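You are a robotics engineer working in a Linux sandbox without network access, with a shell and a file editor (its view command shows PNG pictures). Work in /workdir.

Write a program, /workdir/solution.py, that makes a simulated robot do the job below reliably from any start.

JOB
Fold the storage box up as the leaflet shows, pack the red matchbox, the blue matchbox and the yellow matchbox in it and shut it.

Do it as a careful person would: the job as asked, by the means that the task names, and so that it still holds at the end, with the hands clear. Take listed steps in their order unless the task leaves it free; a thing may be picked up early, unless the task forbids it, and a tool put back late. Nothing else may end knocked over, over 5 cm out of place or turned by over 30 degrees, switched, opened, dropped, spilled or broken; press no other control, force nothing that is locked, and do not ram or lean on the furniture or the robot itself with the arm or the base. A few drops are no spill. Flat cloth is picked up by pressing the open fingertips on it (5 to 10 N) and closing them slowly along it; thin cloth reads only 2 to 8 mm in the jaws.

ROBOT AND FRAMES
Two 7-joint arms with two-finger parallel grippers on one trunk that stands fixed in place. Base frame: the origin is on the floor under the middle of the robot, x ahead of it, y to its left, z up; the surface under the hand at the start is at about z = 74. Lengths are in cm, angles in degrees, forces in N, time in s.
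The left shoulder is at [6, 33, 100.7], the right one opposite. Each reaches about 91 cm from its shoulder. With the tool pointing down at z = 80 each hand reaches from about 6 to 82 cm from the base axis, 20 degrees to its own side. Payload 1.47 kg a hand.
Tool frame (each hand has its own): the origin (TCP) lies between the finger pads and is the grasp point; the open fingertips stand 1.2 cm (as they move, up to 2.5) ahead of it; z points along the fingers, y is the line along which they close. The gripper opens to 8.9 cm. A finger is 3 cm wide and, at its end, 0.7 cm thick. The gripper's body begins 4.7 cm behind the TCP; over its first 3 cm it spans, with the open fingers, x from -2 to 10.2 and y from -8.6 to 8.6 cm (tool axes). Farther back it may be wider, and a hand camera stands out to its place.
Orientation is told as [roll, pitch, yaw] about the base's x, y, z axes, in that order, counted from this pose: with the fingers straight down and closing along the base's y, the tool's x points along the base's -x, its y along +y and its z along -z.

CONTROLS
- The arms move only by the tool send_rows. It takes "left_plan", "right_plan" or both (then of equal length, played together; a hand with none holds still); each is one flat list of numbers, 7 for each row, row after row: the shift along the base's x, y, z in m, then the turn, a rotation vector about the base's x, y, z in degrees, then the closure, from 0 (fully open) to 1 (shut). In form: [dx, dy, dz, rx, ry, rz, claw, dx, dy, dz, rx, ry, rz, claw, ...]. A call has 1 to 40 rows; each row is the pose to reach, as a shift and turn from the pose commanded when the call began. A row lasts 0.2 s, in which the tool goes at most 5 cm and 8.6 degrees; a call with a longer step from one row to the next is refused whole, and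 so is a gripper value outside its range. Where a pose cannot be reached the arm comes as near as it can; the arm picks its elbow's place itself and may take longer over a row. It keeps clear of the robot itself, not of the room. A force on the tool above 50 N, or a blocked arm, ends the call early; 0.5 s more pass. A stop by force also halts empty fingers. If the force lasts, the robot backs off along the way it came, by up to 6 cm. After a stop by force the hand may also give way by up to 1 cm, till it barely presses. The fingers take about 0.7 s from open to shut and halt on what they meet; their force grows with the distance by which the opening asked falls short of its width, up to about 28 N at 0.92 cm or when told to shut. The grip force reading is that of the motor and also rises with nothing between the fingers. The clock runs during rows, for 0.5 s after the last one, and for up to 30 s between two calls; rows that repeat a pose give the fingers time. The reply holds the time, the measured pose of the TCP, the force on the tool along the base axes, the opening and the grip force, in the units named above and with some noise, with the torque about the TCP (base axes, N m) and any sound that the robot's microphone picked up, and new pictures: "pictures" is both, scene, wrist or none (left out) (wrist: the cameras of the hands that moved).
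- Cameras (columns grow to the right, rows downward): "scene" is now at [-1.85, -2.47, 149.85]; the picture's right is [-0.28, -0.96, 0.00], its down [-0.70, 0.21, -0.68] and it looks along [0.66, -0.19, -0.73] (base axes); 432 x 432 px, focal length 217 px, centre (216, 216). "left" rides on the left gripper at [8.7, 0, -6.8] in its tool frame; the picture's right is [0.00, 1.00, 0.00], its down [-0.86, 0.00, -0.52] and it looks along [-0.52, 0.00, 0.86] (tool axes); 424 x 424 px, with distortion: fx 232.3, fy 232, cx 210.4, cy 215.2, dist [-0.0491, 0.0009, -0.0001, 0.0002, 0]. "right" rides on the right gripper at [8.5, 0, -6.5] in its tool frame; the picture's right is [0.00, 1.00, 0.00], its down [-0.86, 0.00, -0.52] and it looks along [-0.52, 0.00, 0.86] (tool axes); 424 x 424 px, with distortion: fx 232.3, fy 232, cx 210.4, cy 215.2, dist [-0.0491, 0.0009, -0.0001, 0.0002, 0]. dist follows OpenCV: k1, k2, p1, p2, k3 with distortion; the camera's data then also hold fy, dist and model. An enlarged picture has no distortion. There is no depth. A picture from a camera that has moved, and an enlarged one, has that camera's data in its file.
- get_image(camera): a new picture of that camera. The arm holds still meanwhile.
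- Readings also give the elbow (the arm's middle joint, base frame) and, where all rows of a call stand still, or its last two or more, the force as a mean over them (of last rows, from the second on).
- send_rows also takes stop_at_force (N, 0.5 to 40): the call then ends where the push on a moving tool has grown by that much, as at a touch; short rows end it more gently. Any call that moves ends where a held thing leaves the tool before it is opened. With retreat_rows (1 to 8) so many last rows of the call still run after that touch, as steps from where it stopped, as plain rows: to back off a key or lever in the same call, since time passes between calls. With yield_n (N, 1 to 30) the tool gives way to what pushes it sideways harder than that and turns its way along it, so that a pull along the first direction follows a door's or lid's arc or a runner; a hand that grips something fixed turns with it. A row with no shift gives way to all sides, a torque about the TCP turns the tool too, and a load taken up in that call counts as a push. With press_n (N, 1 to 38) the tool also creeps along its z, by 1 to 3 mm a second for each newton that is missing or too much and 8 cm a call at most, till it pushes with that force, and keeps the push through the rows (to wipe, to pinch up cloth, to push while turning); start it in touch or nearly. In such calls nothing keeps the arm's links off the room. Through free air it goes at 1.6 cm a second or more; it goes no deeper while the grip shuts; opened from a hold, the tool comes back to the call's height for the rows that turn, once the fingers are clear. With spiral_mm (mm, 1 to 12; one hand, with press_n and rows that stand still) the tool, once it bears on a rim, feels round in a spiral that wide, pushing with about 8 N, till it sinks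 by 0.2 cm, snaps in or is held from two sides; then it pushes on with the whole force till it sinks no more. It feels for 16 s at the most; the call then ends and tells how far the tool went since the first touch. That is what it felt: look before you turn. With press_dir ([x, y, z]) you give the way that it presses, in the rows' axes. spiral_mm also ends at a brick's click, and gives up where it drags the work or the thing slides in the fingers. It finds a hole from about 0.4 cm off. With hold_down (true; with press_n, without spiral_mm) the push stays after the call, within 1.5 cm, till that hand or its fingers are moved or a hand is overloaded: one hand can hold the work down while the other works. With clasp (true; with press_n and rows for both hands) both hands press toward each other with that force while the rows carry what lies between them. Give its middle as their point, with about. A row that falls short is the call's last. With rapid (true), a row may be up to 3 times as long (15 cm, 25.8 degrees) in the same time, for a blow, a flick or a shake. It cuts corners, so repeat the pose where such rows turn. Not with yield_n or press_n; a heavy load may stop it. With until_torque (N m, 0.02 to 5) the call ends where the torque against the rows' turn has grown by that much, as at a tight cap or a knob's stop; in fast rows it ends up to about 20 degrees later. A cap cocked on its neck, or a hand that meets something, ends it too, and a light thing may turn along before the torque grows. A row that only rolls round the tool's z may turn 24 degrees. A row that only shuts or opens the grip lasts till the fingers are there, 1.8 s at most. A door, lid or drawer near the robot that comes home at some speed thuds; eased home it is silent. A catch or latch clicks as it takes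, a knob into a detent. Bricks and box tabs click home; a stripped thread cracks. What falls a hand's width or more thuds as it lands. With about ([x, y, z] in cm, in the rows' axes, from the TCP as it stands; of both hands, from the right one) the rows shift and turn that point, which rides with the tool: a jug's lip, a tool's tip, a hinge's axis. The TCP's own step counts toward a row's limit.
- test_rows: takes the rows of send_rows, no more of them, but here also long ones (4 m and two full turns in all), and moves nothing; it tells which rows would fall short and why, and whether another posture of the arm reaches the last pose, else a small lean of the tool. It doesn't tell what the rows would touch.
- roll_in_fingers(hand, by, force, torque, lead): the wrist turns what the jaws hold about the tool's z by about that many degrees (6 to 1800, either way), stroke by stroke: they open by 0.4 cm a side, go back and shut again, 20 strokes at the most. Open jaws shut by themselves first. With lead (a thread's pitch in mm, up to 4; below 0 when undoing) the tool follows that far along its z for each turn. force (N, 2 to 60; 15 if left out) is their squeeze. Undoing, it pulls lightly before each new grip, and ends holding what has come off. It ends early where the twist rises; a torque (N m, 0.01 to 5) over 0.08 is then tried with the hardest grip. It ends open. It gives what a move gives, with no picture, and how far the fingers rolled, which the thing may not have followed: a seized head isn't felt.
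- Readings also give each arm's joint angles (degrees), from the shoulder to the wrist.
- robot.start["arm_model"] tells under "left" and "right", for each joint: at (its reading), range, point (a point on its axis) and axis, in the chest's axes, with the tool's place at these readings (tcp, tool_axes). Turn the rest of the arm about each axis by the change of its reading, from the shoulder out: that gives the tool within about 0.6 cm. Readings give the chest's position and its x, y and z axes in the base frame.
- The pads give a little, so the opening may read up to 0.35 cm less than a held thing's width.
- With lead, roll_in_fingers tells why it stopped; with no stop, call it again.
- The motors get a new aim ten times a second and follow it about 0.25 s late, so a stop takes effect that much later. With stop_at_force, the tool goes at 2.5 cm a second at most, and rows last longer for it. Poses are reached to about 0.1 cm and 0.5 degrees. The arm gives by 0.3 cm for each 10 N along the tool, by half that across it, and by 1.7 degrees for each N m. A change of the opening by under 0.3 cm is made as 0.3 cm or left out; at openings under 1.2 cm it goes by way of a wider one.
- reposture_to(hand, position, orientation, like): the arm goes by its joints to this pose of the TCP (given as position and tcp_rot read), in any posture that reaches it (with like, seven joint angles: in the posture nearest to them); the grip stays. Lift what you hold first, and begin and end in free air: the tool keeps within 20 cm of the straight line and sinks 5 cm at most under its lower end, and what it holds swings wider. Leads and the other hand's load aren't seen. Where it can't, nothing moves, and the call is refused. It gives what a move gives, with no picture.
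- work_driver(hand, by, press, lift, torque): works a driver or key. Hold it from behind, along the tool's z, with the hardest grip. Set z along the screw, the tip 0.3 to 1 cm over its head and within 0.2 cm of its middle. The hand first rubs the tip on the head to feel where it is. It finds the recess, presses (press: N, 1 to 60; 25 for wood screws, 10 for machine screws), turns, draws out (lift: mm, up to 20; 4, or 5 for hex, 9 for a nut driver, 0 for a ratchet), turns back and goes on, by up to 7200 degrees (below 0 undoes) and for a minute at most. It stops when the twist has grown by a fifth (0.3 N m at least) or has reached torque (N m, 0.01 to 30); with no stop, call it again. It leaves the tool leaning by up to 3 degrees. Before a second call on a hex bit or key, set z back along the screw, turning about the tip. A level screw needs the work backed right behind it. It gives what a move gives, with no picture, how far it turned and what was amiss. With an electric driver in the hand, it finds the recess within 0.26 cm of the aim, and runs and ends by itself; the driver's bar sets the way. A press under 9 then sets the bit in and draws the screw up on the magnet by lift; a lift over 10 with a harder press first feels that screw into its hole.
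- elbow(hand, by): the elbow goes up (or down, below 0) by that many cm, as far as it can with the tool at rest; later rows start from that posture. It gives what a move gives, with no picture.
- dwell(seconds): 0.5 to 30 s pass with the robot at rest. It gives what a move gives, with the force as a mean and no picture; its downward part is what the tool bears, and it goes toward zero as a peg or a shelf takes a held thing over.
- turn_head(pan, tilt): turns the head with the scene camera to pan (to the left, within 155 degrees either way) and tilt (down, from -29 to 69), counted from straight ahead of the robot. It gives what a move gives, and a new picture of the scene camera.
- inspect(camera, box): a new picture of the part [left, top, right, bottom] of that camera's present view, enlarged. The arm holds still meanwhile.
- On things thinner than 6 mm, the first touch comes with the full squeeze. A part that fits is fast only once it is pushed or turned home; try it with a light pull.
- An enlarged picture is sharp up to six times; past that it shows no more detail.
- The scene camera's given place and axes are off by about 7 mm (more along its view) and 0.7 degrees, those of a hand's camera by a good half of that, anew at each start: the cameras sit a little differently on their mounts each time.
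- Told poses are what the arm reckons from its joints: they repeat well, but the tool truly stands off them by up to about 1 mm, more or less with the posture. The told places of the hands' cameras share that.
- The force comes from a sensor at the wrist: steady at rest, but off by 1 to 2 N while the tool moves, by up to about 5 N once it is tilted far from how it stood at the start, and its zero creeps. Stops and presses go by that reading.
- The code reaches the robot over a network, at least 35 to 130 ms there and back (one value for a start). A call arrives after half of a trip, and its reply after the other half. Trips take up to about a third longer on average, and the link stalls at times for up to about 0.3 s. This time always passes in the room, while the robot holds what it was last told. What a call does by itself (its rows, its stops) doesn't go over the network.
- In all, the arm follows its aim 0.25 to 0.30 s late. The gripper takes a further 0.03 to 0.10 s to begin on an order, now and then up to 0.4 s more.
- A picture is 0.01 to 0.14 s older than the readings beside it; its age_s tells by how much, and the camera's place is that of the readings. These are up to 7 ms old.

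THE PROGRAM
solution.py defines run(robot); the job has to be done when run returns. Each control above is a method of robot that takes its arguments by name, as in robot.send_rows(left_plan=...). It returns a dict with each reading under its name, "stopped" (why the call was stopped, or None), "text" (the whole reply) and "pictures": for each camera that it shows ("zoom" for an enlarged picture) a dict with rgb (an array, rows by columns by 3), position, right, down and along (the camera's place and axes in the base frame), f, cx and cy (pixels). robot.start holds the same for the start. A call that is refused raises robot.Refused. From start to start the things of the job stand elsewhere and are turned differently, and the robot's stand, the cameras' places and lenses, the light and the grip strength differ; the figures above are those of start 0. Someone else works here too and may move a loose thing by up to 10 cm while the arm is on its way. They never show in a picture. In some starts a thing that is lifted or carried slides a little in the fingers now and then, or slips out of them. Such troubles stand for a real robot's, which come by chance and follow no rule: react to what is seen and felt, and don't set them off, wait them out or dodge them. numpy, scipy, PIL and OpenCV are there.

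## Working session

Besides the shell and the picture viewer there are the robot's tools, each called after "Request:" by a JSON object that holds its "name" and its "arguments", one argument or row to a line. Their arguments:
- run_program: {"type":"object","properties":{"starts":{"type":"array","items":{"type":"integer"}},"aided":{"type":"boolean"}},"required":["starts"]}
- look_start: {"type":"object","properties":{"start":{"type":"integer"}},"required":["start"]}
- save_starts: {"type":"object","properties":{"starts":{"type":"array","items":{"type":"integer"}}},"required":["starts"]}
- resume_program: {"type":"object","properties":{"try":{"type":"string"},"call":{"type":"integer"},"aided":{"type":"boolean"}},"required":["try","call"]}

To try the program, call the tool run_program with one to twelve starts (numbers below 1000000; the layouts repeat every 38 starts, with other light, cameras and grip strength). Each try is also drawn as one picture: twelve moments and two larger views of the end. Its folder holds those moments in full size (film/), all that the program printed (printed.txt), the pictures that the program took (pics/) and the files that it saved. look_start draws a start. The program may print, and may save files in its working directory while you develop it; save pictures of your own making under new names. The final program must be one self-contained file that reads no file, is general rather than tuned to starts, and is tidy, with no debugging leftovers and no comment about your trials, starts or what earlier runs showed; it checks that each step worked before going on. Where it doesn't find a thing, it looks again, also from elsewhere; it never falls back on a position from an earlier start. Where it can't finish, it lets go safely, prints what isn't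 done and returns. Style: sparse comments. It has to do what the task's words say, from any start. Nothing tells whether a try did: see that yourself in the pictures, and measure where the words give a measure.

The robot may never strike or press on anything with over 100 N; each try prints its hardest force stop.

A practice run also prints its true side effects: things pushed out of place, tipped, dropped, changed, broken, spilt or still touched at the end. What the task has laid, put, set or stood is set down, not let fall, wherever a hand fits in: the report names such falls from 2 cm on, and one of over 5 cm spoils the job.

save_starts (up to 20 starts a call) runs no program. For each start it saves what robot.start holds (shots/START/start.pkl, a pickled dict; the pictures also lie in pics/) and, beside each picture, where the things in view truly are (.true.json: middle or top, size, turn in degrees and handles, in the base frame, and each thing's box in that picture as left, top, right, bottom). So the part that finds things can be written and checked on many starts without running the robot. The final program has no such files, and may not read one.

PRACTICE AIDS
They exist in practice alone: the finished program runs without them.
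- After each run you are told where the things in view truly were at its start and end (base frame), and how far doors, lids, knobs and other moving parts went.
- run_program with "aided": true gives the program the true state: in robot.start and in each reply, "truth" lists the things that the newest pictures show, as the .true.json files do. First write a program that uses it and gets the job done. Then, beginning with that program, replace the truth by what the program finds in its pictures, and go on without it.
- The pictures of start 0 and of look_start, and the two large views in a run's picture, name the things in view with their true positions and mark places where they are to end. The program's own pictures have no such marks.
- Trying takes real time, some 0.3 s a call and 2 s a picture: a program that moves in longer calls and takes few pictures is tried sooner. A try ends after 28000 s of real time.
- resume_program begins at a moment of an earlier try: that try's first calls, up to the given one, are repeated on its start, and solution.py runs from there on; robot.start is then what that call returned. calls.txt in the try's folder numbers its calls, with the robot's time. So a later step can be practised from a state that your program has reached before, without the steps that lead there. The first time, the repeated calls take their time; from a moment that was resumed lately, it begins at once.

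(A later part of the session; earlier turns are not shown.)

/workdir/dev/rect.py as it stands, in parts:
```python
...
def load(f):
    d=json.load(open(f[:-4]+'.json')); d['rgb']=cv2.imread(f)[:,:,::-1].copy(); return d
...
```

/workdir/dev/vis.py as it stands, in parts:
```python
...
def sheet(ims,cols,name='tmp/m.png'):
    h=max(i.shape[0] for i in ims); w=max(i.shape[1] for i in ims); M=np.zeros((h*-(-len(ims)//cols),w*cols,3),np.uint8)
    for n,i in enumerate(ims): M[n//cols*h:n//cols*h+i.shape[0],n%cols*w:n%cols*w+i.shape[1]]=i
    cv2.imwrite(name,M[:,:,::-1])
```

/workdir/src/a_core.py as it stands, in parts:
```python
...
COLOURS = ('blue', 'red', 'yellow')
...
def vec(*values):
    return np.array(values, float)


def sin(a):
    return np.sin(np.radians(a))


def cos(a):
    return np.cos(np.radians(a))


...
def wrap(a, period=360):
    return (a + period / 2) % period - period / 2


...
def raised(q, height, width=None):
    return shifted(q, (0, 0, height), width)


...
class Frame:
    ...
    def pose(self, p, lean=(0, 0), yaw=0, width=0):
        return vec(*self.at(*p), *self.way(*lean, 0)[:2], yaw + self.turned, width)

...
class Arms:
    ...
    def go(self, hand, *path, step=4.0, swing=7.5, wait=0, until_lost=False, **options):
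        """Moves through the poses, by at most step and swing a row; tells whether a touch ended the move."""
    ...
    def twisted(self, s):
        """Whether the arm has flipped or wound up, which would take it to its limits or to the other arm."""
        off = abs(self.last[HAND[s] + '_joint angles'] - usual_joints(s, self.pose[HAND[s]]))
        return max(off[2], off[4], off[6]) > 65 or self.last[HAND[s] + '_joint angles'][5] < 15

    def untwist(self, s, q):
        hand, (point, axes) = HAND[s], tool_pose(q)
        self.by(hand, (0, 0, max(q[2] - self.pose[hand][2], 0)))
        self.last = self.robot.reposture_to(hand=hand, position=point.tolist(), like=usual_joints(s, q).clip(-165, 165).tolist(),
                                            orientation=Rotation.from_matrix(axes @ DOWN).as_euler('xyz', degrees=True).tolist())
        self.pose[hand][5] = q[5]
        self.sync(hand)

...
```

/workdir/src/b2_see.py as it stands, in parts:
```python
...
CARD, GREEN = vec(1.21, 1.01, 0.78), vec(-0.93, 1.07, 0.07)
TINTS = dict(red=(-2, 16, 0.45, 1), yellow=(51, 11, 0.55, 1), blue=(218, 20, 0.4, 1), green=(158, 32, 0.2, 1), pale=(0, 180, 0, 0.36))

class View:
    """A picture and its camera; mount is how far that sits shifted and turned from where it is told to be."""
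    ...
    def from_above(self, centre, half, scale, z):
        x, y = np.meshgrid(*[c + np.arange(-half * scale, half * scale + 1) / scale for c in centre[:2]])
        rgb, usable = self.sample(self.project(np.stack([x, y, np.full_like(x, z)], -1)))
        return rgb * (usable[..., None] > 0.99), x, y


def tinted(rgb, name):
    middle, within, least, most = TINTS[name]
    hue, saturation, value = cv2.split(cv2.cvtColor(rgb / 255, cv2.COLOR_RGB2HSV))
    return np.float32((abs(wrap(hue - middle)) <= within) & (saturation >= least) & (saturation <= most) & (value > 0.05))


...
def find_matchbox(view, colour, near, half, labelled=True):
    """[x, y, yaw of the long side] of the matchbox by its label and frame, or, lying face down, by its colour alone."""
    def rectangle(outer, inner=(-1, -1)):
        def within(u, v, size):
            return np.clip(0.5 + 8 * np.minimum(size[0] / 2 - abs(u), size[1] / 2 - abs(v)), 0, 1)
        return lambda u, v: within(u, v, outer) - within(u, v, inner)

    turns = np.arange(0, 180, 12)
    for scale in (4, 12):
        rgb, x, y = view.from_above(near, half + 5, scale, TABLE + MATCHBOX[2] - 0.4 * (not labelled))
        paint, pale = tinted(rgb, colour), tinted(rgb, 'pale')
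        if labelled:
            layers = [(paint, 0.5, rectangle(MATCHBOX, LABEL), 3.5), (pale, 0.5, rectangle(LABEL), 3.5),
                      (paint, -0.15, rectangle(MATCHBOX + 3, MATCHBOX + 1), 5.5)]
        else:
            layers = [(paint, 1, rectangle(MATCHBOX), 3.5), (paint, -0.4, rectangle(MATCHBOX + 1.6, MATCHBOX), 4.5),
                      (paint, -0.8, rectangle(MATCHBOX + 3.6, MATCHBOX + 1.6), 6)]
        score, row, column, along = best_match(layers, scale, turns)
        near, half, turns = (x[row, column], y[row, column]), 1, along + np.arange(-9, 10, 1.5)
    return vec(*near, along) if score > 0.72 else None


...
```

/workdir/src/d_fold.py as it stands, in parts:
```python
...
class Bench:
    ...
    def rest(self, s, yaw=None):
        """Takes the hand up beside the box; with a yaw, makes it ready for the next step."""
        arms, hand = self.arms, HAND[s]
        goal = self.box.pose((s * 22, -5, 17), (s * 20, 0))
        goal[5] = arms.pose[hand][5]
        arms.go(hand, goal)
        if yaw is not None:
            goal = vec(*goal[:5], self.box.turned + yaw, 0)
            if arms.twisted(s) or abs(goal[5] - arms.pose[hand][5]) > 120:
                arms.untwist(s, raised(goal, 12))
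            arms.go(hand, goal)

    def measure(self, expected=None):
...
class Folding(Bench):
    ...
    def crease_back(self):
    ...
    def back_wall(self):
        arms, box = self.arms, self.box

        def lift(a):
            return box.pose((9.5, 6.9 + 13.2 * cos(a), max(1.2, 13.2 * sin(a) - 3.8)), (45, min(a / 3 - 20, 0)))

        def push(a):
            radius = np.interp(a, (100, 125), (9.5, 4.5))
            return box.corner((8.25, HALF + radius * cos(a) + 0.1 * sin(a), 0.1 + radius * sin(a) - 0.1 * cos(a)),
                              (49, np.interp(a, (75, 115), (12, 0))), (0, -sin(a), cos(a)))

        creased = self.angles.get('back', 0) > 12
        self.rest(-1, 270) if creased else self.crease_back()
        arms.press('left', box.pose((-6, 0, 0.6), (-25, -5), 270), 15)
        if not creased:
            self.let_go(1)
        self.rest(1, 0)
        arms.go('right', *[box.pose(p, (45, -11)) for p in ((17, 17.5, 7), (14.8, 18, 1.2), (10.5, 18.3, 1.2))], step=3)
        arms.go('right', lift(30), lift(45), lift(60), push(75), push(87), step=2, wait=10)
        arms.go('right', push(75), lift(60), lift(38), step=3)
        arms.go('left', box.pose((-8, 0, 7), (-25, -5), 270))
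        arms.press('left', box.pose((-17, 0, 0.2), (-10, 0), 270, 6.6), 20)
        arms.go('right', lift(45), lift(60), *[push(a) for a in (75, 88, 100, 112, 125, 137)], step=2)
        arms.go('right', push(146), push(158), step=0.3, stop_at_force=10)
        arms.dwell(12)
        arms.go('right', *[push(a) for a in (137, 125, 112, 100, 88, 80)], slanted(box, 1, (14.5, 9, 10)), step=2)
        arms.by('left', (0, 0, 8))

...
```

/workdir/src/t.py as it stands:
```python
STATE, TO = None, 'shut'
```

View /workdir/tmp/m.png

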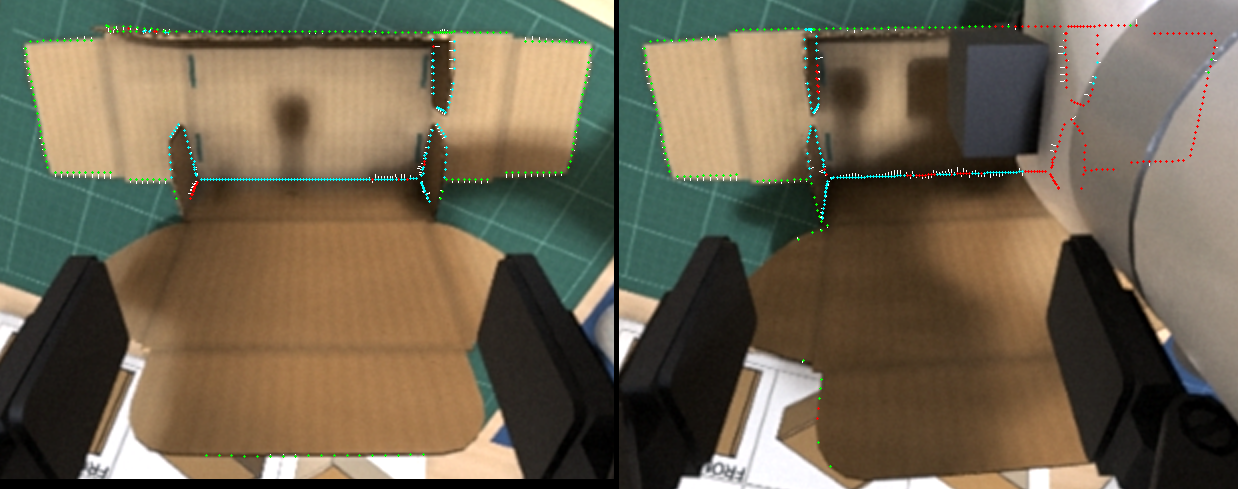

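```bash
cd /workdir; cat > tmp/c.py <<'EOF'
import sys; sys.path.insert(0,"dev")
from vis import *
for f in sorted(glob.glob('runs/0[45]*/looks.pkl')):
    st=f.split('_')[1].split('/')[0]
    try: mg=np.load('tmp/mount_%s.npy'%st)
    except: mg=np.r_[np.zeros(6),1,1,1]
    for l in pickle.load(open(f,'rb')):
        if l['tag'].startswith('spot'): cs=[l['tag'][5:]]
        elif l['tag'].startswith('pack'): cs=COLOURS
        else: continue
        v=View(l['pics'][0],mg[:6],mg[6:]); o=[]
        for c in cs:
            t=l['truth'][c+' matchbox']; t0=time.time()
            m=find_matchbox(v,c,np.array(t['centre'][:2])+(1,-1),4)
            o.append('%s %s tilt%d z%.1f %s'%(c,t['centre'][:2],t['tilt'],t['centre'][2],None if m is None else ((m[:2]-t['centre'][:2]).round(2),round(wrap(m[2]-t['yaw'],180)))))
        print(f[5:16],l['tag'],' | '.join(o))
EOF
python3 tmp/c.py
```

```text
040_start15 spot blue blue [41.8, -44.5] tilt0 z74.8 (array([0.25, 0.17]), 0)
040_start15 spot blue blue [39.3, -51.3] tilt0 z74.8 (array([-0.17,  0.25]), 0)
040_start15 spot red red [55.6, -9.5] tilt0 z74.8 (array([0.33, 0.25]), -1)
040_start15 spot yellow yellow [53.0, -10.3] tilt0 z74.8 (array([0.42, 0.08]), -1)
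040_start4/ spot blue blue [66.3, -48.7] tilt0 z74.8 (array([0.  , 0.25]), 0)
040_start4/ spot yellow yellow [70.4, -10.3] tilt5 z75.0 None
040_start4/ spot red red [70.2, -10.1] tilt0 z74.8 (array([0.08, 0.25]), 1)
044_start15 spot blue blue [41.8, -44.5] tilt0 z74.8 (array([0.25, 0.17]), 0)
044_start15 spot red red [55.6, -9.5] tilt0 z74.8 (array([0.33, 0.25]), 0)
044_start15 spot red red [54.9, -10.4] tilt0 z74.8 (array([-0.25,  0.25]), 0)
044_start15 spot yellow yellow [52.9, -10.3] tilt0 z74.8 None
044_start4/ spot blue blue [66.3, -48.7] tilt0 z74.8 (array([0.  , 0.25]), 0)
044_start4/ spot yellow yellow [66.4, -10.0] tilt0 z74.8 (array([0.25, 0.33]), 0)
044_start4/ spot red red [70.2, -10.4] tilt0 z74.8 (array([0.17, 0.08]), 0)
052_start4/ spot red red [49.8, -63.1] tilt0 z74.8 (array([ 0.25, -0.17]), 0)
052_start4/ pack1 blue [66.0, -63.0] tilt0 z74.8 None | red [54.0, -26.1] tilt0 z75.0 (array([0., 0.]), 0) | yellow [58.0, -62.9] tilt0 z74.8 None
052_start4/ spot blue blue [66.0, -63.0] tilt0 z74.8 (array([0.33, 0.  ]), -2)
052_start4/ pack2 blue [53.2, -21.4] tilt0 z75.0 (array([0., 0.]), -2) | red [54.0, -26.6] tilt0 z75.0 (array([0.08, 0.08]), 0) | yellow [58.0, -62.9] tilt0 z74.8 None
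052_start4/ spot yellow yellow [58.0, -62.9] tilt0 z74.8 None
052_start4/ spot yellow yellow [54.1, -37.6] tilt0 z74.8 (array([0.17, 0.08]), 0)
052_start4/ spot yellow yellow [53.8, -37.3] tilt0 z74.8 None
052_start4/ pack3 blue [54.7, -24.0] tilt0 z75.0 None | red [54.9, -27.8] tilt0 z75.0 (array([ 0.08, -0.08]), 0) | yellow [55.7, -34.4] tilt180 z74.8 None
056_start15 spot red red [40.5, -69.6] tilt0 z74.8 (array([ 0.42, -0.08]), 2)
056_start15 pack1 blue [48.5, -69.6] tilt0 z74.8 None | red [35.3, -28.1] tilt0 z75.0 (array([0.17, 0.08]), 0) | yellow [32.6, -69.6] tilt0 z74.8 None
056_start15 spot blue blue [48.5, -69.6] tilt0 z74.8 (array([ 0.42, -0.08]), 2)
```

```bash
cd /workdir; cat > tmp/c.py <<'EOF'
import sys; sys.path.insert(0,"dev")
from vis import *
ims=[]
for f,idx in (('040_start4','yellow'),('044_start15','yellow'),('052_start4','yellow'),('052_start4','pack3'),('052_start4','blue'),('056_start15','red')):
    st=f.split('_')[1]; mg=np.load('tmp/mount_%s.npy'%st)
    for l in pickle.load(open(f'runs/{f}/looks.pkl','rb')):
        if idx not in l['tag']: continue
        c='blue' if idx=='pack3' else idx
        v=View(l['pics'][0],mg[:6],mg[6:]); t=l['truth'][c+' matchbox']
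        rgb,x,y=v.from_above(t['centre'],7,14,75.7); m=np.dstack([tinted(rgb,c),tinted(rgb,'pale'),0*x])*255
        cv2.drawMarker(rgb,(98,98),(255,0,255),cv2.MARKER_CROSS,10)
        ims.append(np.uint8(np.vstack([np.clip(rgb*1.3,0,255),m]))); print(f,l['tag'],l['tool'][0])
sheet(ims,8)
EOF
python3 tmp/c.py
```

```text
040_start4 spot yellow [ 70.43 -10.3   81.48]
044_start15 spot yellow [ 52.91 -10.27  81.62]
052_start4 spot yellow [ 57.73 -62.85  82.13]
052_start4 spot yellow [ 53.81 -37.66  82.1 ]
052_start4 spot yellow [ 53.49 -37.38  82.16]
052_start4 pack3 [ 53.39 -25.62  98.66]
052_start4 spot blue [ 65.64 -63.03  82.06]
056_start15 spot red [ 40.25 -69.62  82.07]
```

View /workdir/tmp/m.png

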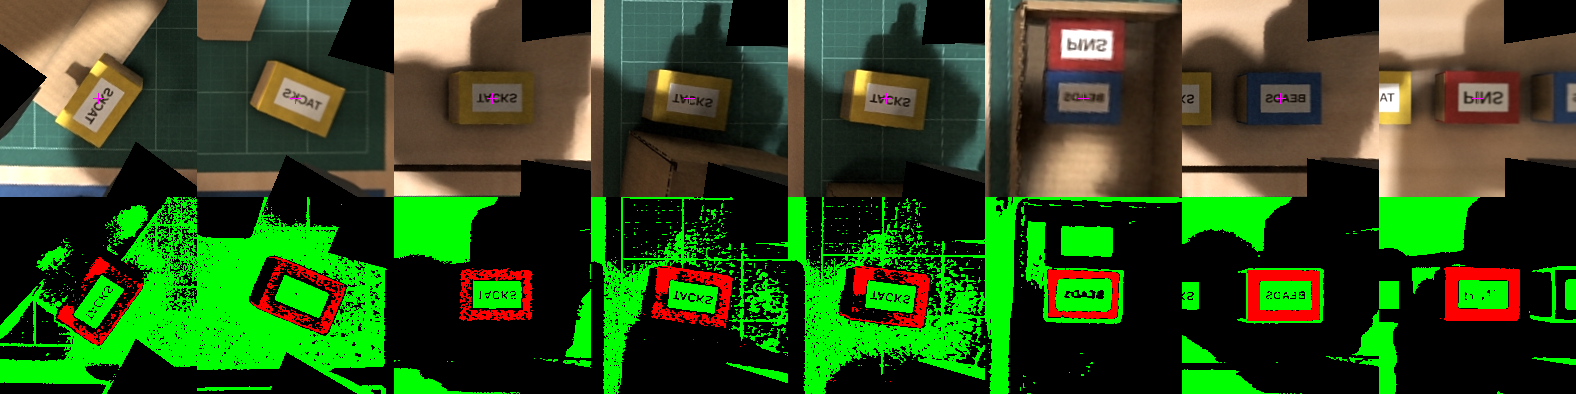

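```bash
cd /workdir; cat > tmp/c.py <<'EOF'
import sys; sys.path.insert(0,"dev")
from vis import *
def hsv(p): return cv2.cvtColor(np.float32(p)[None]/255,cv2.COLOR_RGB2HSV)[0]
def st(p): h=hsv(p); h[:,0]=wrap(h[:,0]-120)+120; return 'h%3.0f±%-2.0f s%.2f±%.2f v%.2f'%(np.median(h[:,0]),h[:,0].std(),np.median(h[:,1]),h[:,1].std(),np.median(h[:,2]))
for f in sorted(glob.glob('runs/0[45]*/looks.pkl')):
    s=f.split('_')[1].split('/')[0]; mg=np.load('tmp/mount_%s.npy'%s)
    for l in pickle.load(open(f,'rb')):
        if l['tag'].startswith('spot'): cs=[l['tag'][5:]]
        elif l['tag'].startswith('pack'): cs=[c for c in COLOURS if l['truth'][c+' matchbox']['centre'][1]>-40]
        else: continue
        v=View(l['pics'][0],mg[:6],mg[6:])
        for c in cs:
            t=l['truth'][c+' matchbox']; rgb,x,y=v.from_above(t['centre'],7,14,t['centre'][2]+.85)
            x,y=x-t['centre'][0],y-t['centre'][1]; a=t['yaw']; u,w=abs(x*cos(a)+y*sin(a)),abs(y*cos(a)-x*sin(a))
            print(f[5:16],'%-11s %-6s'%(l['tag'],c),st(rgb[(u<2.3)&(w>1.25)&(w<1.6)]),'| label',st(rgb[(u<1.4)&(w>.45)&(w<.7)]),'| around',st(rgb[(u<2.3)&(w>2.8)&(w<3.5)]))
print(np.load('tmp/mount_start4.npy'),np.load('tmp/mount_start15.npy'))
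EOF
python3 tmp/c.py
```

```text
040_start15 spot blue   blue   h217±73 s0.51±0.18 v0.27 | label h 31±85 s0.21±0.09 v0.36 | around h149±3  s0.33±0.03 v0.16
040_start15 spot blue   blue   h218±1  s0.55±0.01 v0.26 | label h 31±1  s0.18±0.01 v0.53 | around h148±25 s0.35±0.03 v0.13
040_start15 spot red    red    h  6±8  s0.70±0.18 v0.39 | label h 24±11 s0.34±0.17 v0.39 | around h141±30 s0.33±0.05 v0.14
040_start15 spot yellow yellow h 41±3  s0.73±0.04 v0.43 | label h 27±16 s0.09±0.08 v0.68 | around h140±35 s0.34±0.04 v0.14
040_start4/ spot blue   blue   h218±1  s0.51±0.02 v0.24 | label h 29±2  s0.21±0.01 v0.52 | around h145±11 s0.33±0.04 v0.15
040_start4/ spot yellow yellow h 40±3  s0.73±0.09 v0.45 | label h 30±3  s0.22±0.08 v0.54 | around h 75±53 s0.35±0.04 v0.28
040_start4/ spot red    red    h  6±4  s0.75±0.13 v0.30 | label h 26±7  s0.24±0.13 v0.45 | around h145±30 s0.33±0.05 v0.17
044_start15 spot blue   blue   h217±70 s0.51±0.17 v0.28 | label h 31±84 s0.21±0.08 v0.38 | around h149±3  s0.33±0.03 v0.16
044_start15 spot red    red    h  6±8  s0.70±0.24 v0.41 | label h 17±11 s0.25±0.23 v0.45 | around h139±31 s0.32±0.06 v0.14
044_start15 spot red    red    h  6±1  s0.75±0.03 v0.36 | label h 31±3  s0.20±0.04 v0.58 | around h140±59 s0.36±0.03 v0.31
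044_start15 spot yellow yellow h 40±1  s0.74±0.02 v0.47 | label h 32±2  s0.20±0.07 v0.58 | around h139±3  s0.32±0.02 v0.15
044_start4/ spot blue   blue   h218±1  s0.51±0.02 v0.24 | label h 29±2  s0.21±0.01 v0.51 | around h144±11 s0.33±0.04 v0.15
044_start4/ spot yellow yellow h 40±4  s0.71±0.16 v0.40 | label h 32±6  s0.29±0.16 v0.37 | around h142±13 s0.33±0.04 v0.17
044_start4/ spot red    red    h  6±1  s0.76±0.02 v0.31 | label h 30±2  s0.22±0.06 v0.51 | around h144±13 s0.33±0.04 v0.15
052_start4/ spot red    red    h  6±1  s0.81±0.02 v0.18 | label h 31±3  s0.22±0.06 v0.29 | around h 27±2  s0.47±0.02 v0.23
052_start4/ pack1       red    h  6±1  s0.79±0.05 v0.23 | label h 27±2  s0.28±0.05 v0.38 | around h 30±2  s0.42±0.07 v0.37
052_start4/ spot blue   blue   h216±2  s0.57±0.03 v0.15 | label h 31±5  s0.20±0.03 v0.30 | around h 28±2  s0.44±0.03 v0.27
052_start4/ pack2       blue   h220±2  s0.55±0.05 v0.26 | label h 22±4  s0.08±0.06 v0.70 | around h 27±8  s0.55±0.16 v0.16
052_start4/ pack2       red    h  4±2  s0.71±0.07 v0.39 | label h 22±4  s0.10±0.07 v0.63 | around h 31±79 s0.38±0.09 v0.36
052_start4/ spot yellow yellow h 41±1  s0.76±0.02 v0.26 | label h 31±2  s0.21±0.02 v0.32 | around h 28±2  s0.48±0.04 v0.26
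052_start4/ spot yellow yellow h 41±2  s0.78±0.06 v0.23 | label h 29±3  s0.24±0.03 v0.32 | around h121±56 s0.48±0.17 v0.09
052_start4/ spot yellow yellow h 40±2  s0.75±0.04 v0.33 | label h 30±2  s0.24±0.02 v0.42 | around h134±11 s0.33±0.05 v0.09
052_start4/ pack3       blue   h219±2  s0.48±0.05 v0.18 | label h 27±2  s0.28±0.02 v0.39 | around h 26±11 s0.40±0.19 v0.55
052_start4/ pack3       red    h  3±1  s0.66±0.03 v0.45 | label h 19±5  s0.05±0.01 v0.88 | around h 32±70 s0.27±0.09 v0.38
052_start4/ pack3       yellow h 46±1  s0.66±0.02 v0.85 | label h 46±0  s0.66±0.01 v0.87 | around h165±39 s0.33±0.06 v0.33
056_start15 spot red    red    h  6±2  s0.75±0.02 v0.31 | label h 34±4  s0.19±0.05 v0.49 | around h 27±1  s0.46±0.04 v0.37
056_start15 pack1       red    h  2±1  s0.65±0.02 v0.44 | label h-31±158 s0.01±0.00 v0.73 | around h 31±2  s0.35±0.13 v0.34
056_start15 spot blue   blue   h217±28 s0.54±0.06 v0.25 | label h 33±30 s0.20±0.02 v0.50 | around h 28±1  s0.43±0.01 v0.37
[ 0.13  0.82  0.11  0.68 -0.09 -0.55  1.    1.01  0.99] [0.16 0.68 0.49 0.44 0.49 0.26 1.03 0.98 0.98]
```

```bash
cd /workdir; python3 - <<'EOF'
import re
p='src/b2_see.py'; s=open(p).read()
s=s.replace("yellow=(51, 11, 0.55, 1), blue=(218, 20, 0.4, 1), green=(158, 32, 0.2, 1), pale=(0, 180, 0, 0.36)","yellow=(47, 11, 0.56, 1), blue=(218, 20, 0.35, 1), green=(155, 35, 0.2, 1), pale=(0, 180, 0, 0.4)")
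s=s.replace("if score > 0.72 else None","if score > 0.68 else None")
open(p,'w').write(s)
p='src/d_fold.py'; s=open(p).read()
s=s.replace("""        self.rest(-1, 270) if creased else self.crease_back()
""","""        if creased:
            self.rest(-1, 270)
        else:
            self.crease_back()
""")
s=s.replace("""        arms.go(hand, goal)
        if yaw is not None:
            goal = vec(*goal[:5], self.box.turned + yaw, 0)
            if arms.twisted(s) or abs(goal[5] - arms.pose[hand][5]) > 120:
                arms.untwist(s, raised(goal, 12))
            arms.go(hand, goal)
""","""        arms.go(hand, goal)
        if yaw is not None or arms.twisted(s):
            goal[5] = 135 if yaw is None else self.box.turned + yaw
            if arms.twisted(s) or abs(goal[5] - arms.pose[hand][5]) > 120:
                arms.untwist(s, raised(goal, 12))
            arms.go(hand, goal)
""")
open(p,'w').write(s)
EOF
./mk.sh src/y_aid.py src/t.py; python3 -c "import solution"
```

```text
(no output)
```

Request:
{"name": "run_program", "arguments": {
  "starts": [15,3,8,0,6,19,2,7,9,1,4,12],
  "aided": true
}}

```text
start 15: the program ran to its end; ended at 1077 s after 547 calls; force stops 0; side effects: red matchbox was let fall 3 cm into its place; picture: runs/057_start15/film.png
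truly, at the start (base frame, cm): storage box middle [32.5, -21.2, 74.1], turned -96.0 degrees; red matchbox middle [55.6, -9.5, 74.8], turned -41.0 degrees; storage box inside top [32.9, -21.2, 74.2], turned -96.0 degrees; blue matchbox middle [41.8, -44.5, 74.8], turned 148.0 degrees; yellow matchbox middle [52.9, -0.7, 74.8], turned -157.0 degrees; short paste brush middle [44.4, 1.5, 83.6], turned -90.0 degrees; storage box right lid wing middle [47.5, -32.6, 74.1], turned to 0.0 degrees (shut 90.0, open 0.0); storage box right back ear middle [39.2, -32.6, 74.1], turned to 0.0 degrees (shut 90.0, open 0.0); storage box right inner wall middle [30.7, -38.2, 74.1], turned to 0.0 degrees (shut 90.0, open 0.0); glue pot middle [43.5, 1.5, 77.3], turned -90.0 degrees; storage box right wall top middle [31.0, -35.3, 74.1], turned to 0.0 degrees (shut 90.0, open 0.0); yellow little drawer middle [36.0, 10.5, 79.2], turned 0.0 degrees; storage box right outer wall middle [31.3, -32.4, 74.1], turned to -0.0 degrees (shut 90.0, open 0.0); storage box left inner wall middle [34.4, -4.2, 74.1], turned to 0.0 degrees (shut 90.0, open 0.0); storage box left wall top middle [34.1, -7.0, 74.1], turned to 0.0 degrees (shut 90.0, open 0.0); storage box left back ear middle [41.5, -11.4, 74.1], turned to 0.0 degrees (shut 90.0, open 0.0)
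truly, at the end (base frame, cm): storage box middle [37.2, -34.8, 74.1], turned -66.0 degrees; red matchbox middle [38.3, -40.0, 75.0], turned 25.0 degrees; storage box inside top [37.5, -34.6, 74.2], turned -66.0 degrees; blue matchbox middle [35.2, -30.6, 75.0], turned -163.0 degrees; yellow matchbox middle [35.5, -34.9, 75.0], turned -153.0 degrees; storage box left inner wall middle [32.7, -24.7, 80.3], turned to 24.0 degrees (shut 90.0, open 0.0); storage box right wall top middle [42.1, -46.2, 78.2], turned to 35.8 degrees (shut 90.0, open 0.0); storage box right inner wall middle [41.3, -44.2, 79.9], turned to 65.4 degrees (shut 90.0, open 0.0); storage box left wall top middle [32.1, -23.2, 77.9], turned to 60.3 degrees (shut 90.0, open 0.0); storage box left lid wing middle [40.4, -24.0, 84.8], turned to 66.7 degrees (shut 90.0, open 0.0); storage box right lid wing middle [46.8, -39.0, 84.8], turned to 90.0 degrees (shut 90.0, open 0.0); storage box right outer wall middle [41.4, -44.4, 76.0], turned to 45.0 degrees (shut 90.0, open 0.0); storage box right front ear middle [37.7, -43.8, 76.7], turned to 86.3 degrees (shut 90.0, open 0.0); storage box left outer wall middle [32.9, -25.0, 75.9], turned to 40.6 degrees (shut 90.0, open 0.0); storage box left front ear middle [30.9, -28.3, 76.7], turned to 86.0 degrees (shut 90.0, open 0.0); storage box right back ear middle [44.5, -41.0, 77.4], turned to 82.8 degrees (shut 90.0, open 0.0)
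truly, parts that move: storage box right lid wing turns from 90 (shut) to 0 (open) degrees: 0 at the start, -11.8 to 153.5 on the way, 90 at the end; storage box right back ear turns from 90 (shut) to 0 (open) degrees: 0 at the start, -3.3 to 156.9 on the way, 82.8 at the end; storage box right inner wall turns from 90 (shut) to 0 (open) degrees: 0 at the start, 0 to 113.7 on the way, 65.4 at the end; storage box right wall top turns from 90 (shut) to 0 (open) degrees: 0 at the start, 0 to 70.6 on the way, 35.8 at the end; storage box right outer wall turns from 90 (shut) to 0 (open) degrees: -0 at the start, -0 to 90 on the way, 45 at the end; storage box left inner wall turns from 90 (shut) to 0 (open) degrees: 0 at the start, 0 to 48.5 on the way, 24 at the end; storage box left wall top turns from 90 (shut) to 0 (open) degrees: 0 at the start, -0.3 to 102.8 on the way, 60.3 at the end; storage box left back ear turns from 90 (shut) to 0 (open) degrees: 0 at the start, -3.3 to 162.5 on the way, 86.3 at the end
trying again: the left hand could not reach its pose
trying again: the left hand could not reach its pose
STOP 546 flapL the fold does not stay
end 547 flapL t1077

start 3: the program ran to its end; ended at 37 s after 25 calls; force stops 0; side effects: none; picture: runs/057_start3/film.png
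truly, at the start (base frame, cm): storage box middle [42.8, -18.4, 74.1], turned -124.0 degrees; red matchbox middle [69.7, 1.2, 74.8], turned -34.0 degrees; storage box inside top [43.1, -18.6, 74.2], turned -124.0 degrees; blue matchbox middle [60.9, -47.0, 74.8], turned 7.0 degrees; yellow matchbox middle [62.0, -0.1, 74.8], turned 114.0 degrees; short paste brush middle [49.4, 6.5, 83.6], turned -90.0 degrees; storage box right back ear middle [43.4, -31.6, 74.1], turned to 0.0 degrees (shut 90.0, open 0.0); yellow little drawer middle [41.0, 15.5, 79.2], turned 0.0 degrees; storage box right lid wing middle [50.8, -35.5, 74.1], turned to 0.0 degrees (shut 90.0, open 0.0); storage box right inner wall middle [33.3, -32.6, 74.1], turned to 0.0 degrees (shut 90.0, open 0.0); storage box right wall top middle [34.9, -30.2, 74.1], turned to 0.0 degrees (shut 90.0, open 0.0); glue pot middle [48.5, 6.5, 77.3], turned -90.0 degrees; storage box right outer wall middle [36.5, -27.8, 74.1], turned to -0.0 degrees (shut 90.0, open 0.0); storage box left front ear middle [42.2, -5.1, 74.1], turned to -0.0 degrees (shut 90.0, open 0.0); red little drawer middle [54.5, 15.0, 79.2], turned -86.0 degrees; storage box back wall middle [49.5, -22.9, 74.1], turned to -0.0 degrees (shut 90.0, open 0.0)
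truly, at the end (base frame, cm): storage box middle [42.8, -18.4, 74.1], turned -124.0 degrees; red matchbox middle [69.7, 1.2, 74.8], turned -34.0 degrees; storage box inside top [43.1, -18.6, 74.2], turned -124.0 degrees; blue matchbox middle [60.9, -47.0, 74.8], turned 7.0 degrees; yellow matchbox middle [62.0, -0.1, 74.8], turned 114.0 degrees; yellow little drawer middle [41.0, 15.5, 79.2], turned 0.0 degrees; short paste brush middle [49.4, 6.5, 83.6], turned -90.0 degrees; green round tray middle [40.4, -86.6, 75.2], turned 174.0 degrees; little chest middle [49.5, 30.7, 78.4], turned -90.0 degrees; orange round tray middle [29.6, -86.6, 75.2], turned -168.0 degrees; red little drawer middle [54.5, 15.0, 79.2], turned -86.0 degrees; glue pot middle [48.5, 6.5, 77.3], turned -90.0 degrees; storage box right lid wing middle [50.8, -35.5, 74.1], turned to 0.0 degrees (shut 90.0, open 0.0); storage box right inner wall middle [33.3, -32.6, 74.1], turned to 0.0 degrees (shut 90.0, open 0.0); storage box right back ear middle [43.4, -31.6, 74.1], turned to 0.0 degrees (shut 90.0, open 0.0); long edging strip middle [46.5, 42.1, 75.7], turned 1.0 degrees
truly, parts that move: storage box right back ear turns from 90 (shut) to 0 (open) degrees: 0 at the start, 0 to 0 on the way, 0 at the end; storage box right lid wing turns from 90 (shut) to 0 (open) degrees: 0 at the start, 0 to 0 on the way, 0 at the end; storage box right inner wall turns from 90 (shut) to 0 (open) degrees: 0 at the start, 0 to 0 on the way, 0 at the end; storage box right wall top turns from 90 (shut) to 0 (open) degrees: 0 at the start, 0 to 0 on the way, 0 at the end; storage box right outer wall turns from 90 (shut) to 0 (open) degrees: -0 at the start, -0 to -0 on the way, -0 at the end; storage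 box left front ear turns from 90 (shut) to 0 (open) degrees: -0 at the start, -0 to -0 on the way, -0 at the end; storage box back wall turns from 90 (shut) to 0 (open) degrees: -0 at the start, -0 to -0 on the way, -0 at the end; storage box lid turns from 90 (shut) to 0 (open) degrees: -0 at the start, -0 to -0 on the way, -0 at the end
STOP 24 survey the red matchbox was not found
end 25 survey t36

start 8: the program ran to its end; ended at 997 s after 513 calls; force stops 0; side effects: none; picture: runs/057_start8/film.png
truly, at the start (base frame, cm): storage box middle [41.8, -28.1, 74.1], turned -97.0 degrees; red matchbox middle [52.6, -4.8, 74.8], turned -145.0 degrees; storage box inside top [42.2, -28.1, 74.2], turned -97.0 degrees; blue matchbox middle [61.4, -42.6, 75.0], turned -24.0 degrees; yellow matchbox middle [56.2, 6.1, 74.8], turned 66.0 degrees; short paste brush middle [49.4, 6.5, 83.6], turned -90.0 degrees; storage box right front ear middle [32.6, -37.6, 74.1], turned to -0.0 degrees (shut 90.0, open 0.0); storage box right outer wall middle [40.4, -39.3, 74.1], turned to 0.0 degrees (shut 90.0, open 0.0); storage box right wall top middle [40.0, -42.2, 74.1], turned to 0.0 degrees (shut 90.0, open 0.0); storage box right inner wall middle [39.6, -45.0, 74.1], turned to 0.0 degrees (shut 90.0, open 0.0); storage box front wall middle [33.9, -27.0, 74.1], turned to -0.0 degrees (shut 90.0, open 0.0); storage box right back ear middle [48.3, -39.7, 74.1], turned to 0.0 degrees (shut 90.0, open 0.0); glue pot middle [48.5, 6.5, 77.3], turned -90.0 degrees; storage box back wall middle [49.8, -29.1, 74.1], turned to -0.0 degrees (shut 90.0, open 0.0); yellow little drawer middle [41.0, 15.5, 79.2], turned 0.0 degrees; storage box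 left front ear middle [35.4, -16.5, 74.1], turned to -0.0 degrees (shut 90.0, open 0.0)
truly, at the end (base frame, cm): storage box middle [36.2, -32.5, 74.1], turned -71.0 degrees; red matchbox middle [37.7, -37.5, 75.0], turned -160.0 degrees; storage box inside top [36.6, -32.4, 74.2], turned -71.0 degrees; blue matchbox middle [34.4, -27.8, 75.0], turned 18.0 degrees; yellow matchbox middle [36.2, -32.7, 75.0], turned 19.0 degrees; storage box left wall top middle [33.5, -24.6, 79.5], turned to 88.5 degrees (shut 90.0, open 0.0); storage box right wall top middle [38.9, -40.5, 79.5], turned to 88.4 degrees (shut 90.0, open 0.0); storage box left front ear middle [30.6, -25.6, 76.7], turned to 89.5 degrees (shut 90.0, open 0.0); storage box left outer wall middle [33.4, -24.4, 76.8], turned to 89.5 degrees (shut 90.0, open 0.0); storage box left lid wing middle [33.7, -25.3, 77.3], turned to 92.8 degrees (shut 90.0, open 0.0); storage box left inner wall middle [33.6, -24.9, 76.9], turned to 90.8 degrees (shut 90.0, open 0.0); storage box right outer wall middle [39.0, -40.7, 76.8], turned to 89.5 degrees (shut 90.0, open 0.0); storage box right lid wing middle [38.7, -39.8, 77.3], turned to 91.2 degrees (shut 90.0, open 0.0); storage box left back ear middle [36.3, -23.7, 76.6], turned to 89.5 degrees (shut 90.0, open 0.0); storage box right back ear middle [41.8, -39.5, 76.6], turned to 89.5 degrees (shut 90.0, open 0.0); storage box lid middle [36.2, -32.5, 79.3], turned to 91.5 degrees (shut 90.0, open 0.0)
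truly, parts that move: storage box right front ear turns from 90 (shut) to 0 (open) degrees: -0 at the start, -14.4 to 160.6 on the way, 89.5 at the end; storage box right outer wall turns from 90 (shut) to 0 (open) degrees: 0 at the start, 0 to 90.5 on the way, 89.5 at the end; storage box right wall top turns from 90 (shut) to 0 (open) degrees: 0 at the start, 0 to 103.5 on the way, 88.4 at the end; storage box right inner wall turns from 90 (shut) to 0 (open) degrees: 0 at the start, 0 to 104.3 on the way, 90.8 at the end; storage box front wall turns from 90 (shut) to 0 (open) degrees: -0 at the start, -0 to 144.8 on the way, 89.7 at the end; storage box right back ear turns from 90 (shut) to 0 (open) degrees: 0 at the start, -4.2 to 163.8 on the way, 89.5 at the end; storage box back wall turns from 90 (shut) to 0 (open) degrees: -0 at the start, -0 to 91.6 on the way, 90.8 at the end; storage box left front ear turns from 90 (shut) to 0 (open) degrees: -0 at the start, -14.4 to 166.8 on the way, 89.5 at the end
trying again: the left hand could not reach its pose
the left hand could not reach its pose
end 513 shut t997

start 0: the program ran to its end; ended at 1039 s after 562 calls; force stops 0; side effects: none; picture: runs/057_start0/film.png
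truly, at the start (base frame, cm): storage box middle [48.3, -33.9, 74.1], turned -85.0 degrees; red matchbox middle [58.5, -11.3, 74.8], turned -7.0 degrees; storage box inside top [48.7, -33.9, 74.2], turned -85.0 degrees; blue matchbox middle [66.4, -51.8, 74.8], turned -1.0 degrees; yellow matchbox middle [74.0, -3.6, 74.8], turned -108.0 degrees; short paste brush middle [59.4, 1.5, 83.6], turned -90.0 degrees; yellow little drawer middle [51.0, 10.5, 79.2], turned 0.0 degrees; glue pot middle [58.5, 1.5, 77.3], turned -90.0 degrees; red little drawer middle [64.5, 10.0, 79.2], turned -86.0 degrees; storage box right wall top middle [49.5, -48.1, 74.1], turned to 0.0 degrees (shut 90.0, open 0.0); storage box right front ear middle [41.4, -45.2, 74.1], turned to -0.0 degrees (shut 90.0, open 0.0); storage box right inner wall middle [49.8, -51.0, 74.1], turned to 0.0 degrees (shut 90.0, open 0.0); storage box right outer wall middle [49.3, -45.2, 74.1], turned to -0.0 degrees (shut 90.0, open 0.0); storage box right back ear middle [57.1, -43.9, 74.1], turned to 0.0 degrees (shut 90.0, open 0.0); storage box front wall middle [40.3, -34.6, 74.1], turned to 0.0 degrees (shut 90.0, open 0.0); storage box left inner wall middle [46.9, -16.9, 74.1], turned to 0.0 degrees (shut 90.0, open 0.0)
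truly, at the end (base frame, cm): storage box middle [45.1, -30.3, 74.1], turned -79.0 degrees; red matchbox middle [45.7, -34.9, 75.0], turned 13.0 degrees; storage box inside top [45.5, -30.2, 74.2], turned -79.0 degrees; yellow matchbox middle [44.8, -30.3, 75.0], turned -169.0 degrees; storage box left wall top middle [43.4, -22.1, 79.5], turned to 88.8 degrees (shut 90.0, open 0.0); storage box right wall top middle [46.7, -38.5, 79.5], turned to 88.4 degrees (shut 90.0, open 0.0); storage box left front ear middle [40.4, -22.7, 76.7], turned to 89.5 degrees (shut 90.0, open 0.0); storage box right outer wall middle [46.8, -38.7, 76.8], turned to 89.5 degrees (shut 90.0, open 0.0); storage box left outer wall middle [43.4, -21.8, 76.8], turned to 89.5 degrees (shut 90.0, open 0.0); storage box left lid wing middle [43.5, -22.8, 77.3], turned to 92.1 degrees (shut 90.0, open 0.0); storage box right lid wing middle [46.5, -37.8, 77.3], turned to 92.5 degrees (shut 90.0, open 0.0); storage box left inner wall middle [43.5, -22.3, 76.9], turned to 90.5 degrees (shut 90.0, open 0.0); storage box left back ear middle [46.3, -21.5, 76.6], turned to 89.5 degrees (shut 90.0, open 0.0); storage box lid middle [45.1, -30.3, 79.3], turned to 91.5 degrees (shut 90.0, open 0.0); short paste brush middle [59.4, 1.5, 83.6], turned -90.0 degrees; storage box front wall middle [39.8, -31.3, 76.8], turned to 89.7 degrees (shut 90.0, open 0.0)
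truly, parts that move: storage box right wall top turns from 90 (shut) to 0 (open) degrees: 0 at the start, 0 to 103.6 on the way, 88.4 at the end; storage box right front ear turns from 90 (shut) to 0 (open) degrees: -0 at the start, -11.9 to 160.6 on the way, 89.5 at the end; storage box right inner wall turns from 90 (shut) to 0 (open) degrees: 0 at the start, 0 to 93.7 on the way, 90.8 at the end; storage box right outer wall turns from 90 (shut) to 0 (open) degrees: -0 at the start, -0 to 90.4 on the way, 89.5 at the end; storage box right back ear turns from 90 (shut) to 0 (open) degrees: 0 at the start, -3.8 to 161.8 on the way, 89.5 at the end; storage box front wall turns from 90 (shut) to 0 (open) degrees: 0 at the start, 0 to 143.6 on the way, 89.7 at the end; storage box left inner wall turns from 90 (shut) to 0 (open) degrees: 0 at the start, 0 to 105.6 on the way, 90.5 at the end; storage box back wall turns from 90 (shut) to 0 (open) degrees: -0 at the start, -0 to 90.8 on the way, 90.8 at the end
end 562 shut t1039

start 6: the program ran to its end; ended at 1100 s after 567 calls; force stops 0; side effects: none; picture: runs/057_start6/film.png
truly, at the start (base frame, cm): storage box middle [51.4, -25.6, 74.1], turned -118.0 degrees; red matchbox middle [49.8, -3.8, 74.8], turned -103.0 degrees; storage box inside top [51.8, -25.8, 74.2], turned -118.0 degrees; blue matchbox middle [66.1, -47.9, 74.8], turned -98.0 degrees; yellow matchbox middle [65.4, -2.7, 74.8], turned -151.0 degrees; short paste brush middle [59.4, 6.5, 83.6], turned -90.0 degrees; yellow little drawer middle [51.0, 15.5, 79.2], turned 0.0 degrees; glue pot middle [58.5, 6.5, 77.3], turned -90.0 degrees; storage box left front ear middle [49.4, -12.5, 74.1], turned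 to -0.0 degrees (shut 90.0, open 0.0); storage box left inner wall middle [59.4, -10.5, 74.1], turned to 0.0 degrees (shut 90.0, open 0.0); storage box left wall top middle [58.1, -13.0, 74.1], turned to 0.0 degrees (shut 90.0, open 0.0); storage box left outer wall middle [56.7, -15.6, 74.1], turned to -0.0 degrees (shut 90.0, open 0.0); red little drawer middle [64.5, 15.0, 79.2], turned -86.0 degrees; storage box front wall middle [44.4, -21.9, 74.1], turned to 0.0 degrees (shut 90.0, open 0.0); storage box right inner wall middle [43.5, -40.8, 74.1], turned to 0.0 degrees (shut 90.0, open 0.0); storage box right wall top middle [44.8, -38.2, 74.1], turned to 0.0 degrees (shut 90.0, open 0.0)
truly, at the end (base frame, cm): storage box middle [43.0, -29.7, 74.1], turned -90.0 degrees; red matchbox middle [40.5, -32.4, 75.0], turned 180.0 degrees; storage box inside top [43.4, -29.7, 74.2], turned -90.0 degrees; blue matchbox middle [42.5, -24.1, 75.0], turned 172.0 degrees; yellow matchbox middle [41.7, -28.4, 75.0], turned 177.0 degrees; storage box right wall top middle [43.1, -42.3, 78.0], turned to 46.1 degrees (shut 90.0, open 0.0); storage box right lid wing middle [49.4, -39.4, 84.9], turned to 4.2 degrees (shut 90.0, open 0.0); storage box left inner wall middle [42.9, -19.1, 80.0], turned to 36.8 degrees (shut 90.0, open 0.0); storage box right inner wall middle [43.0, -40.0, 79.5], turned to 62.2 degrees (shut 90.0, open 0.0); storage box left wall top middle [42.9, -17.1, 77.9], turned to 58.0 degrees (shut 90.0, open 0.0); storage box left lid wing middle [49.2, -19.9, 84.9], turned to 6.1 degrees (shut 90.0, open 0.0); storage box right outer wall middle [43.0, -40.3, 75.9], turned to 42.2 degrees (shut 90.0, open 0.0); storage box right front ear middle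 [39.7, -38.2, 76.9], turned to 85.9 degrees (shut 90.0, open 0.0); storage box left front ear middle [39.6, -21.2, 76.9], turned to 85.2 degrees (shut 90.0, open 0.0); storage box left outer wall middle [42.9, -19.1, 75.9], turned to 41.7 degrees (shut 90.0, open 0.0); storage box right back ear middle [46.4, -38.2, 76.9], turned to 84.4 degrees (shut 90.0, open 0.0)
truly, parts that move: storage box left front ear turns from 90 (shut) to 0 (open) degrees: -0 at the start, -9.2 to 162.5 on the way, 85.2 at the end; storage box left inner wall turns from 90 (shut) to 0 (open) degrees: 0 at the start, 0 to 68.6 on the way, 36.8 at the end; storage box left wall top turns from 90 (shut) to 0 (open) degrees: 0 at the start, -0.3 to 102 on the way, 58 at the end; storage box left outer wall turns from 90 (shut) to 0 (open) degrees: -0 at the start, -0 to 90.1 on the way, 41.7 at the end; storage box front wall turns from 90 (shut) to 0 (open) degrees: 0 at the start, 0 to 142.3 on the way, 84 at the end; storage box right inner wall turns from 90 (shut) to 0 (open) degrees: 0 at the start, 0 to 107.3 on the way, 62.2 at the end; storage box right wall top turns from 90 (shut) to 0 (open) degrees: 0 at the start, 0 to 82.2 on the way, 46.1 at the end; storage box right outer wall turns from 90 (shut) to 0 (open) degrees: -0 at the start, -0 to 90.8 on the way, 42.2 at the end
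STOP 566 flapsR the fold does not stay
end 567 flapsR t1100

start 19: the program ran to its end; ended at 853 s after 443 calls; force stops 1, the hardest at 50 N; side effects: red matchbox was let fall 3 cm into its place; picture: runs/057_start19/film.png
truly, at the start (base frame, cm): storage box middle [51.3, -32.8, 74.1], turned -65.0 degrees; red matchbox middle [55.1, -9.1, 74.8], turned 20.0 degrees; storage box inside top [51.7, -32.6, 74.2], turned -65.0 degrees; blue matchbox middle [71.5, -51.5, 74.8], turned 136.0 degrees; yellow matchbox middle [68.5, -8.4, 74.8], turned 147.0 degrees; short paste brush middle [59.4, 1.5, 83.6], turned -90.0 degrees; storage box right front ear middle [48.7, -45.8, 74.1], turned to -0.0 degrees (shut 90.0, open 0.0); yellow little drawer middle [51.0, 10.5, 79.2], turned 0.0 degrees; storage box front wall middle [44.0, -36.2, 74.1], turned to 0.0 degrees (shut 90.0, open 0.0); storage box right outer wall middle [56.1, -43.0, 74.1], turned to -0.0 degrees (shut 90.0, open 0.0); storage box right wall top middle [57.3, -45.7, 74.1], turned to 0.0 degrees (shut 90.0, open 0.0); storage box right inner wall middle [58.5, -48.3, 74.1], turned to 0.0 degrees (shut 90.0, open 0.0); storage box left inner wall middle [44.1, -17.3, 74.1], turned to 0.0 degrees (shut 90.0, open 0.0); storage box right back ear middle [63.0, -39.1, 74.1], turned to 0.0 degrees (shut 90.0, open 0.0); glue pot middle [58.5, 1.5, 77.3], turned -90.0 degrees; storage box back wall middle [58.6, -29.4, 74.1], turned to -0.0 degrees (shut 90.0, open 0.0)
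truly, at the end (base frame, cm): storage box middle [45.1, -32.3, 74.1], turned -78.0 degrees; red matchbox middle [45.3, -37.1, 75.0], turned 10.0 degrees; storage box inside top [45.5, -32.2, 74.2], turned -78.0 degrees; blue matchbox middle [43.8, -28.1, 75.0], turned -167.0 degrees; yellow matchbox middle [40.4, -66.5, 74.8], turned 180.0 degrees; storage box tuck flap middle [50.8, -31.1, 92.4], turned to 0.3 degrees (shut 90.0, open 0.0); storage box lid middle [50.7, -31.2, 84.7], turned to 0.7 degrees (shut 90.0, open 0.0); storage box right lid wing middle [52.7, -40.7, 84.9], turned to -0.1 degrees (shut 90.0, open 0.0); storage box right inner wall middle [47.3, -42.7, 79.7], turned to 40.8 degrees (shut 90.0, open 0.0); storage box front wall middle [39.9, -33.4, 76.8], turned to 90.3 degrees (shut 90.0, open 0.0); storage box right front ear middle [43.9, -41.2, 76.6], turned to 86.7 degrees (shut 90.0, open 0.0); storage box right back ear middle [49.9, -40.1, 76.7], turned to 84.0 degrees (shut 90.0, open 0.0); storage box right wall top middle [47.7, -44.7, 77.8], turned to 59.6 degrees (shut 90.0, open 0.0); storage box back wall middle [50.4, -31.2, 76.8], turned to 88.0 degrees (shut 90.0, open 0.0); storage box left wall top middle [43.4, -24.1, 79.5], turned to 88.7 degrees (shut 90.0, open 0.0); storage box right outer wall middle [47.3, -42.7, 75.9], turned to 40.1 degrees (shut 90.0, open 0.0)
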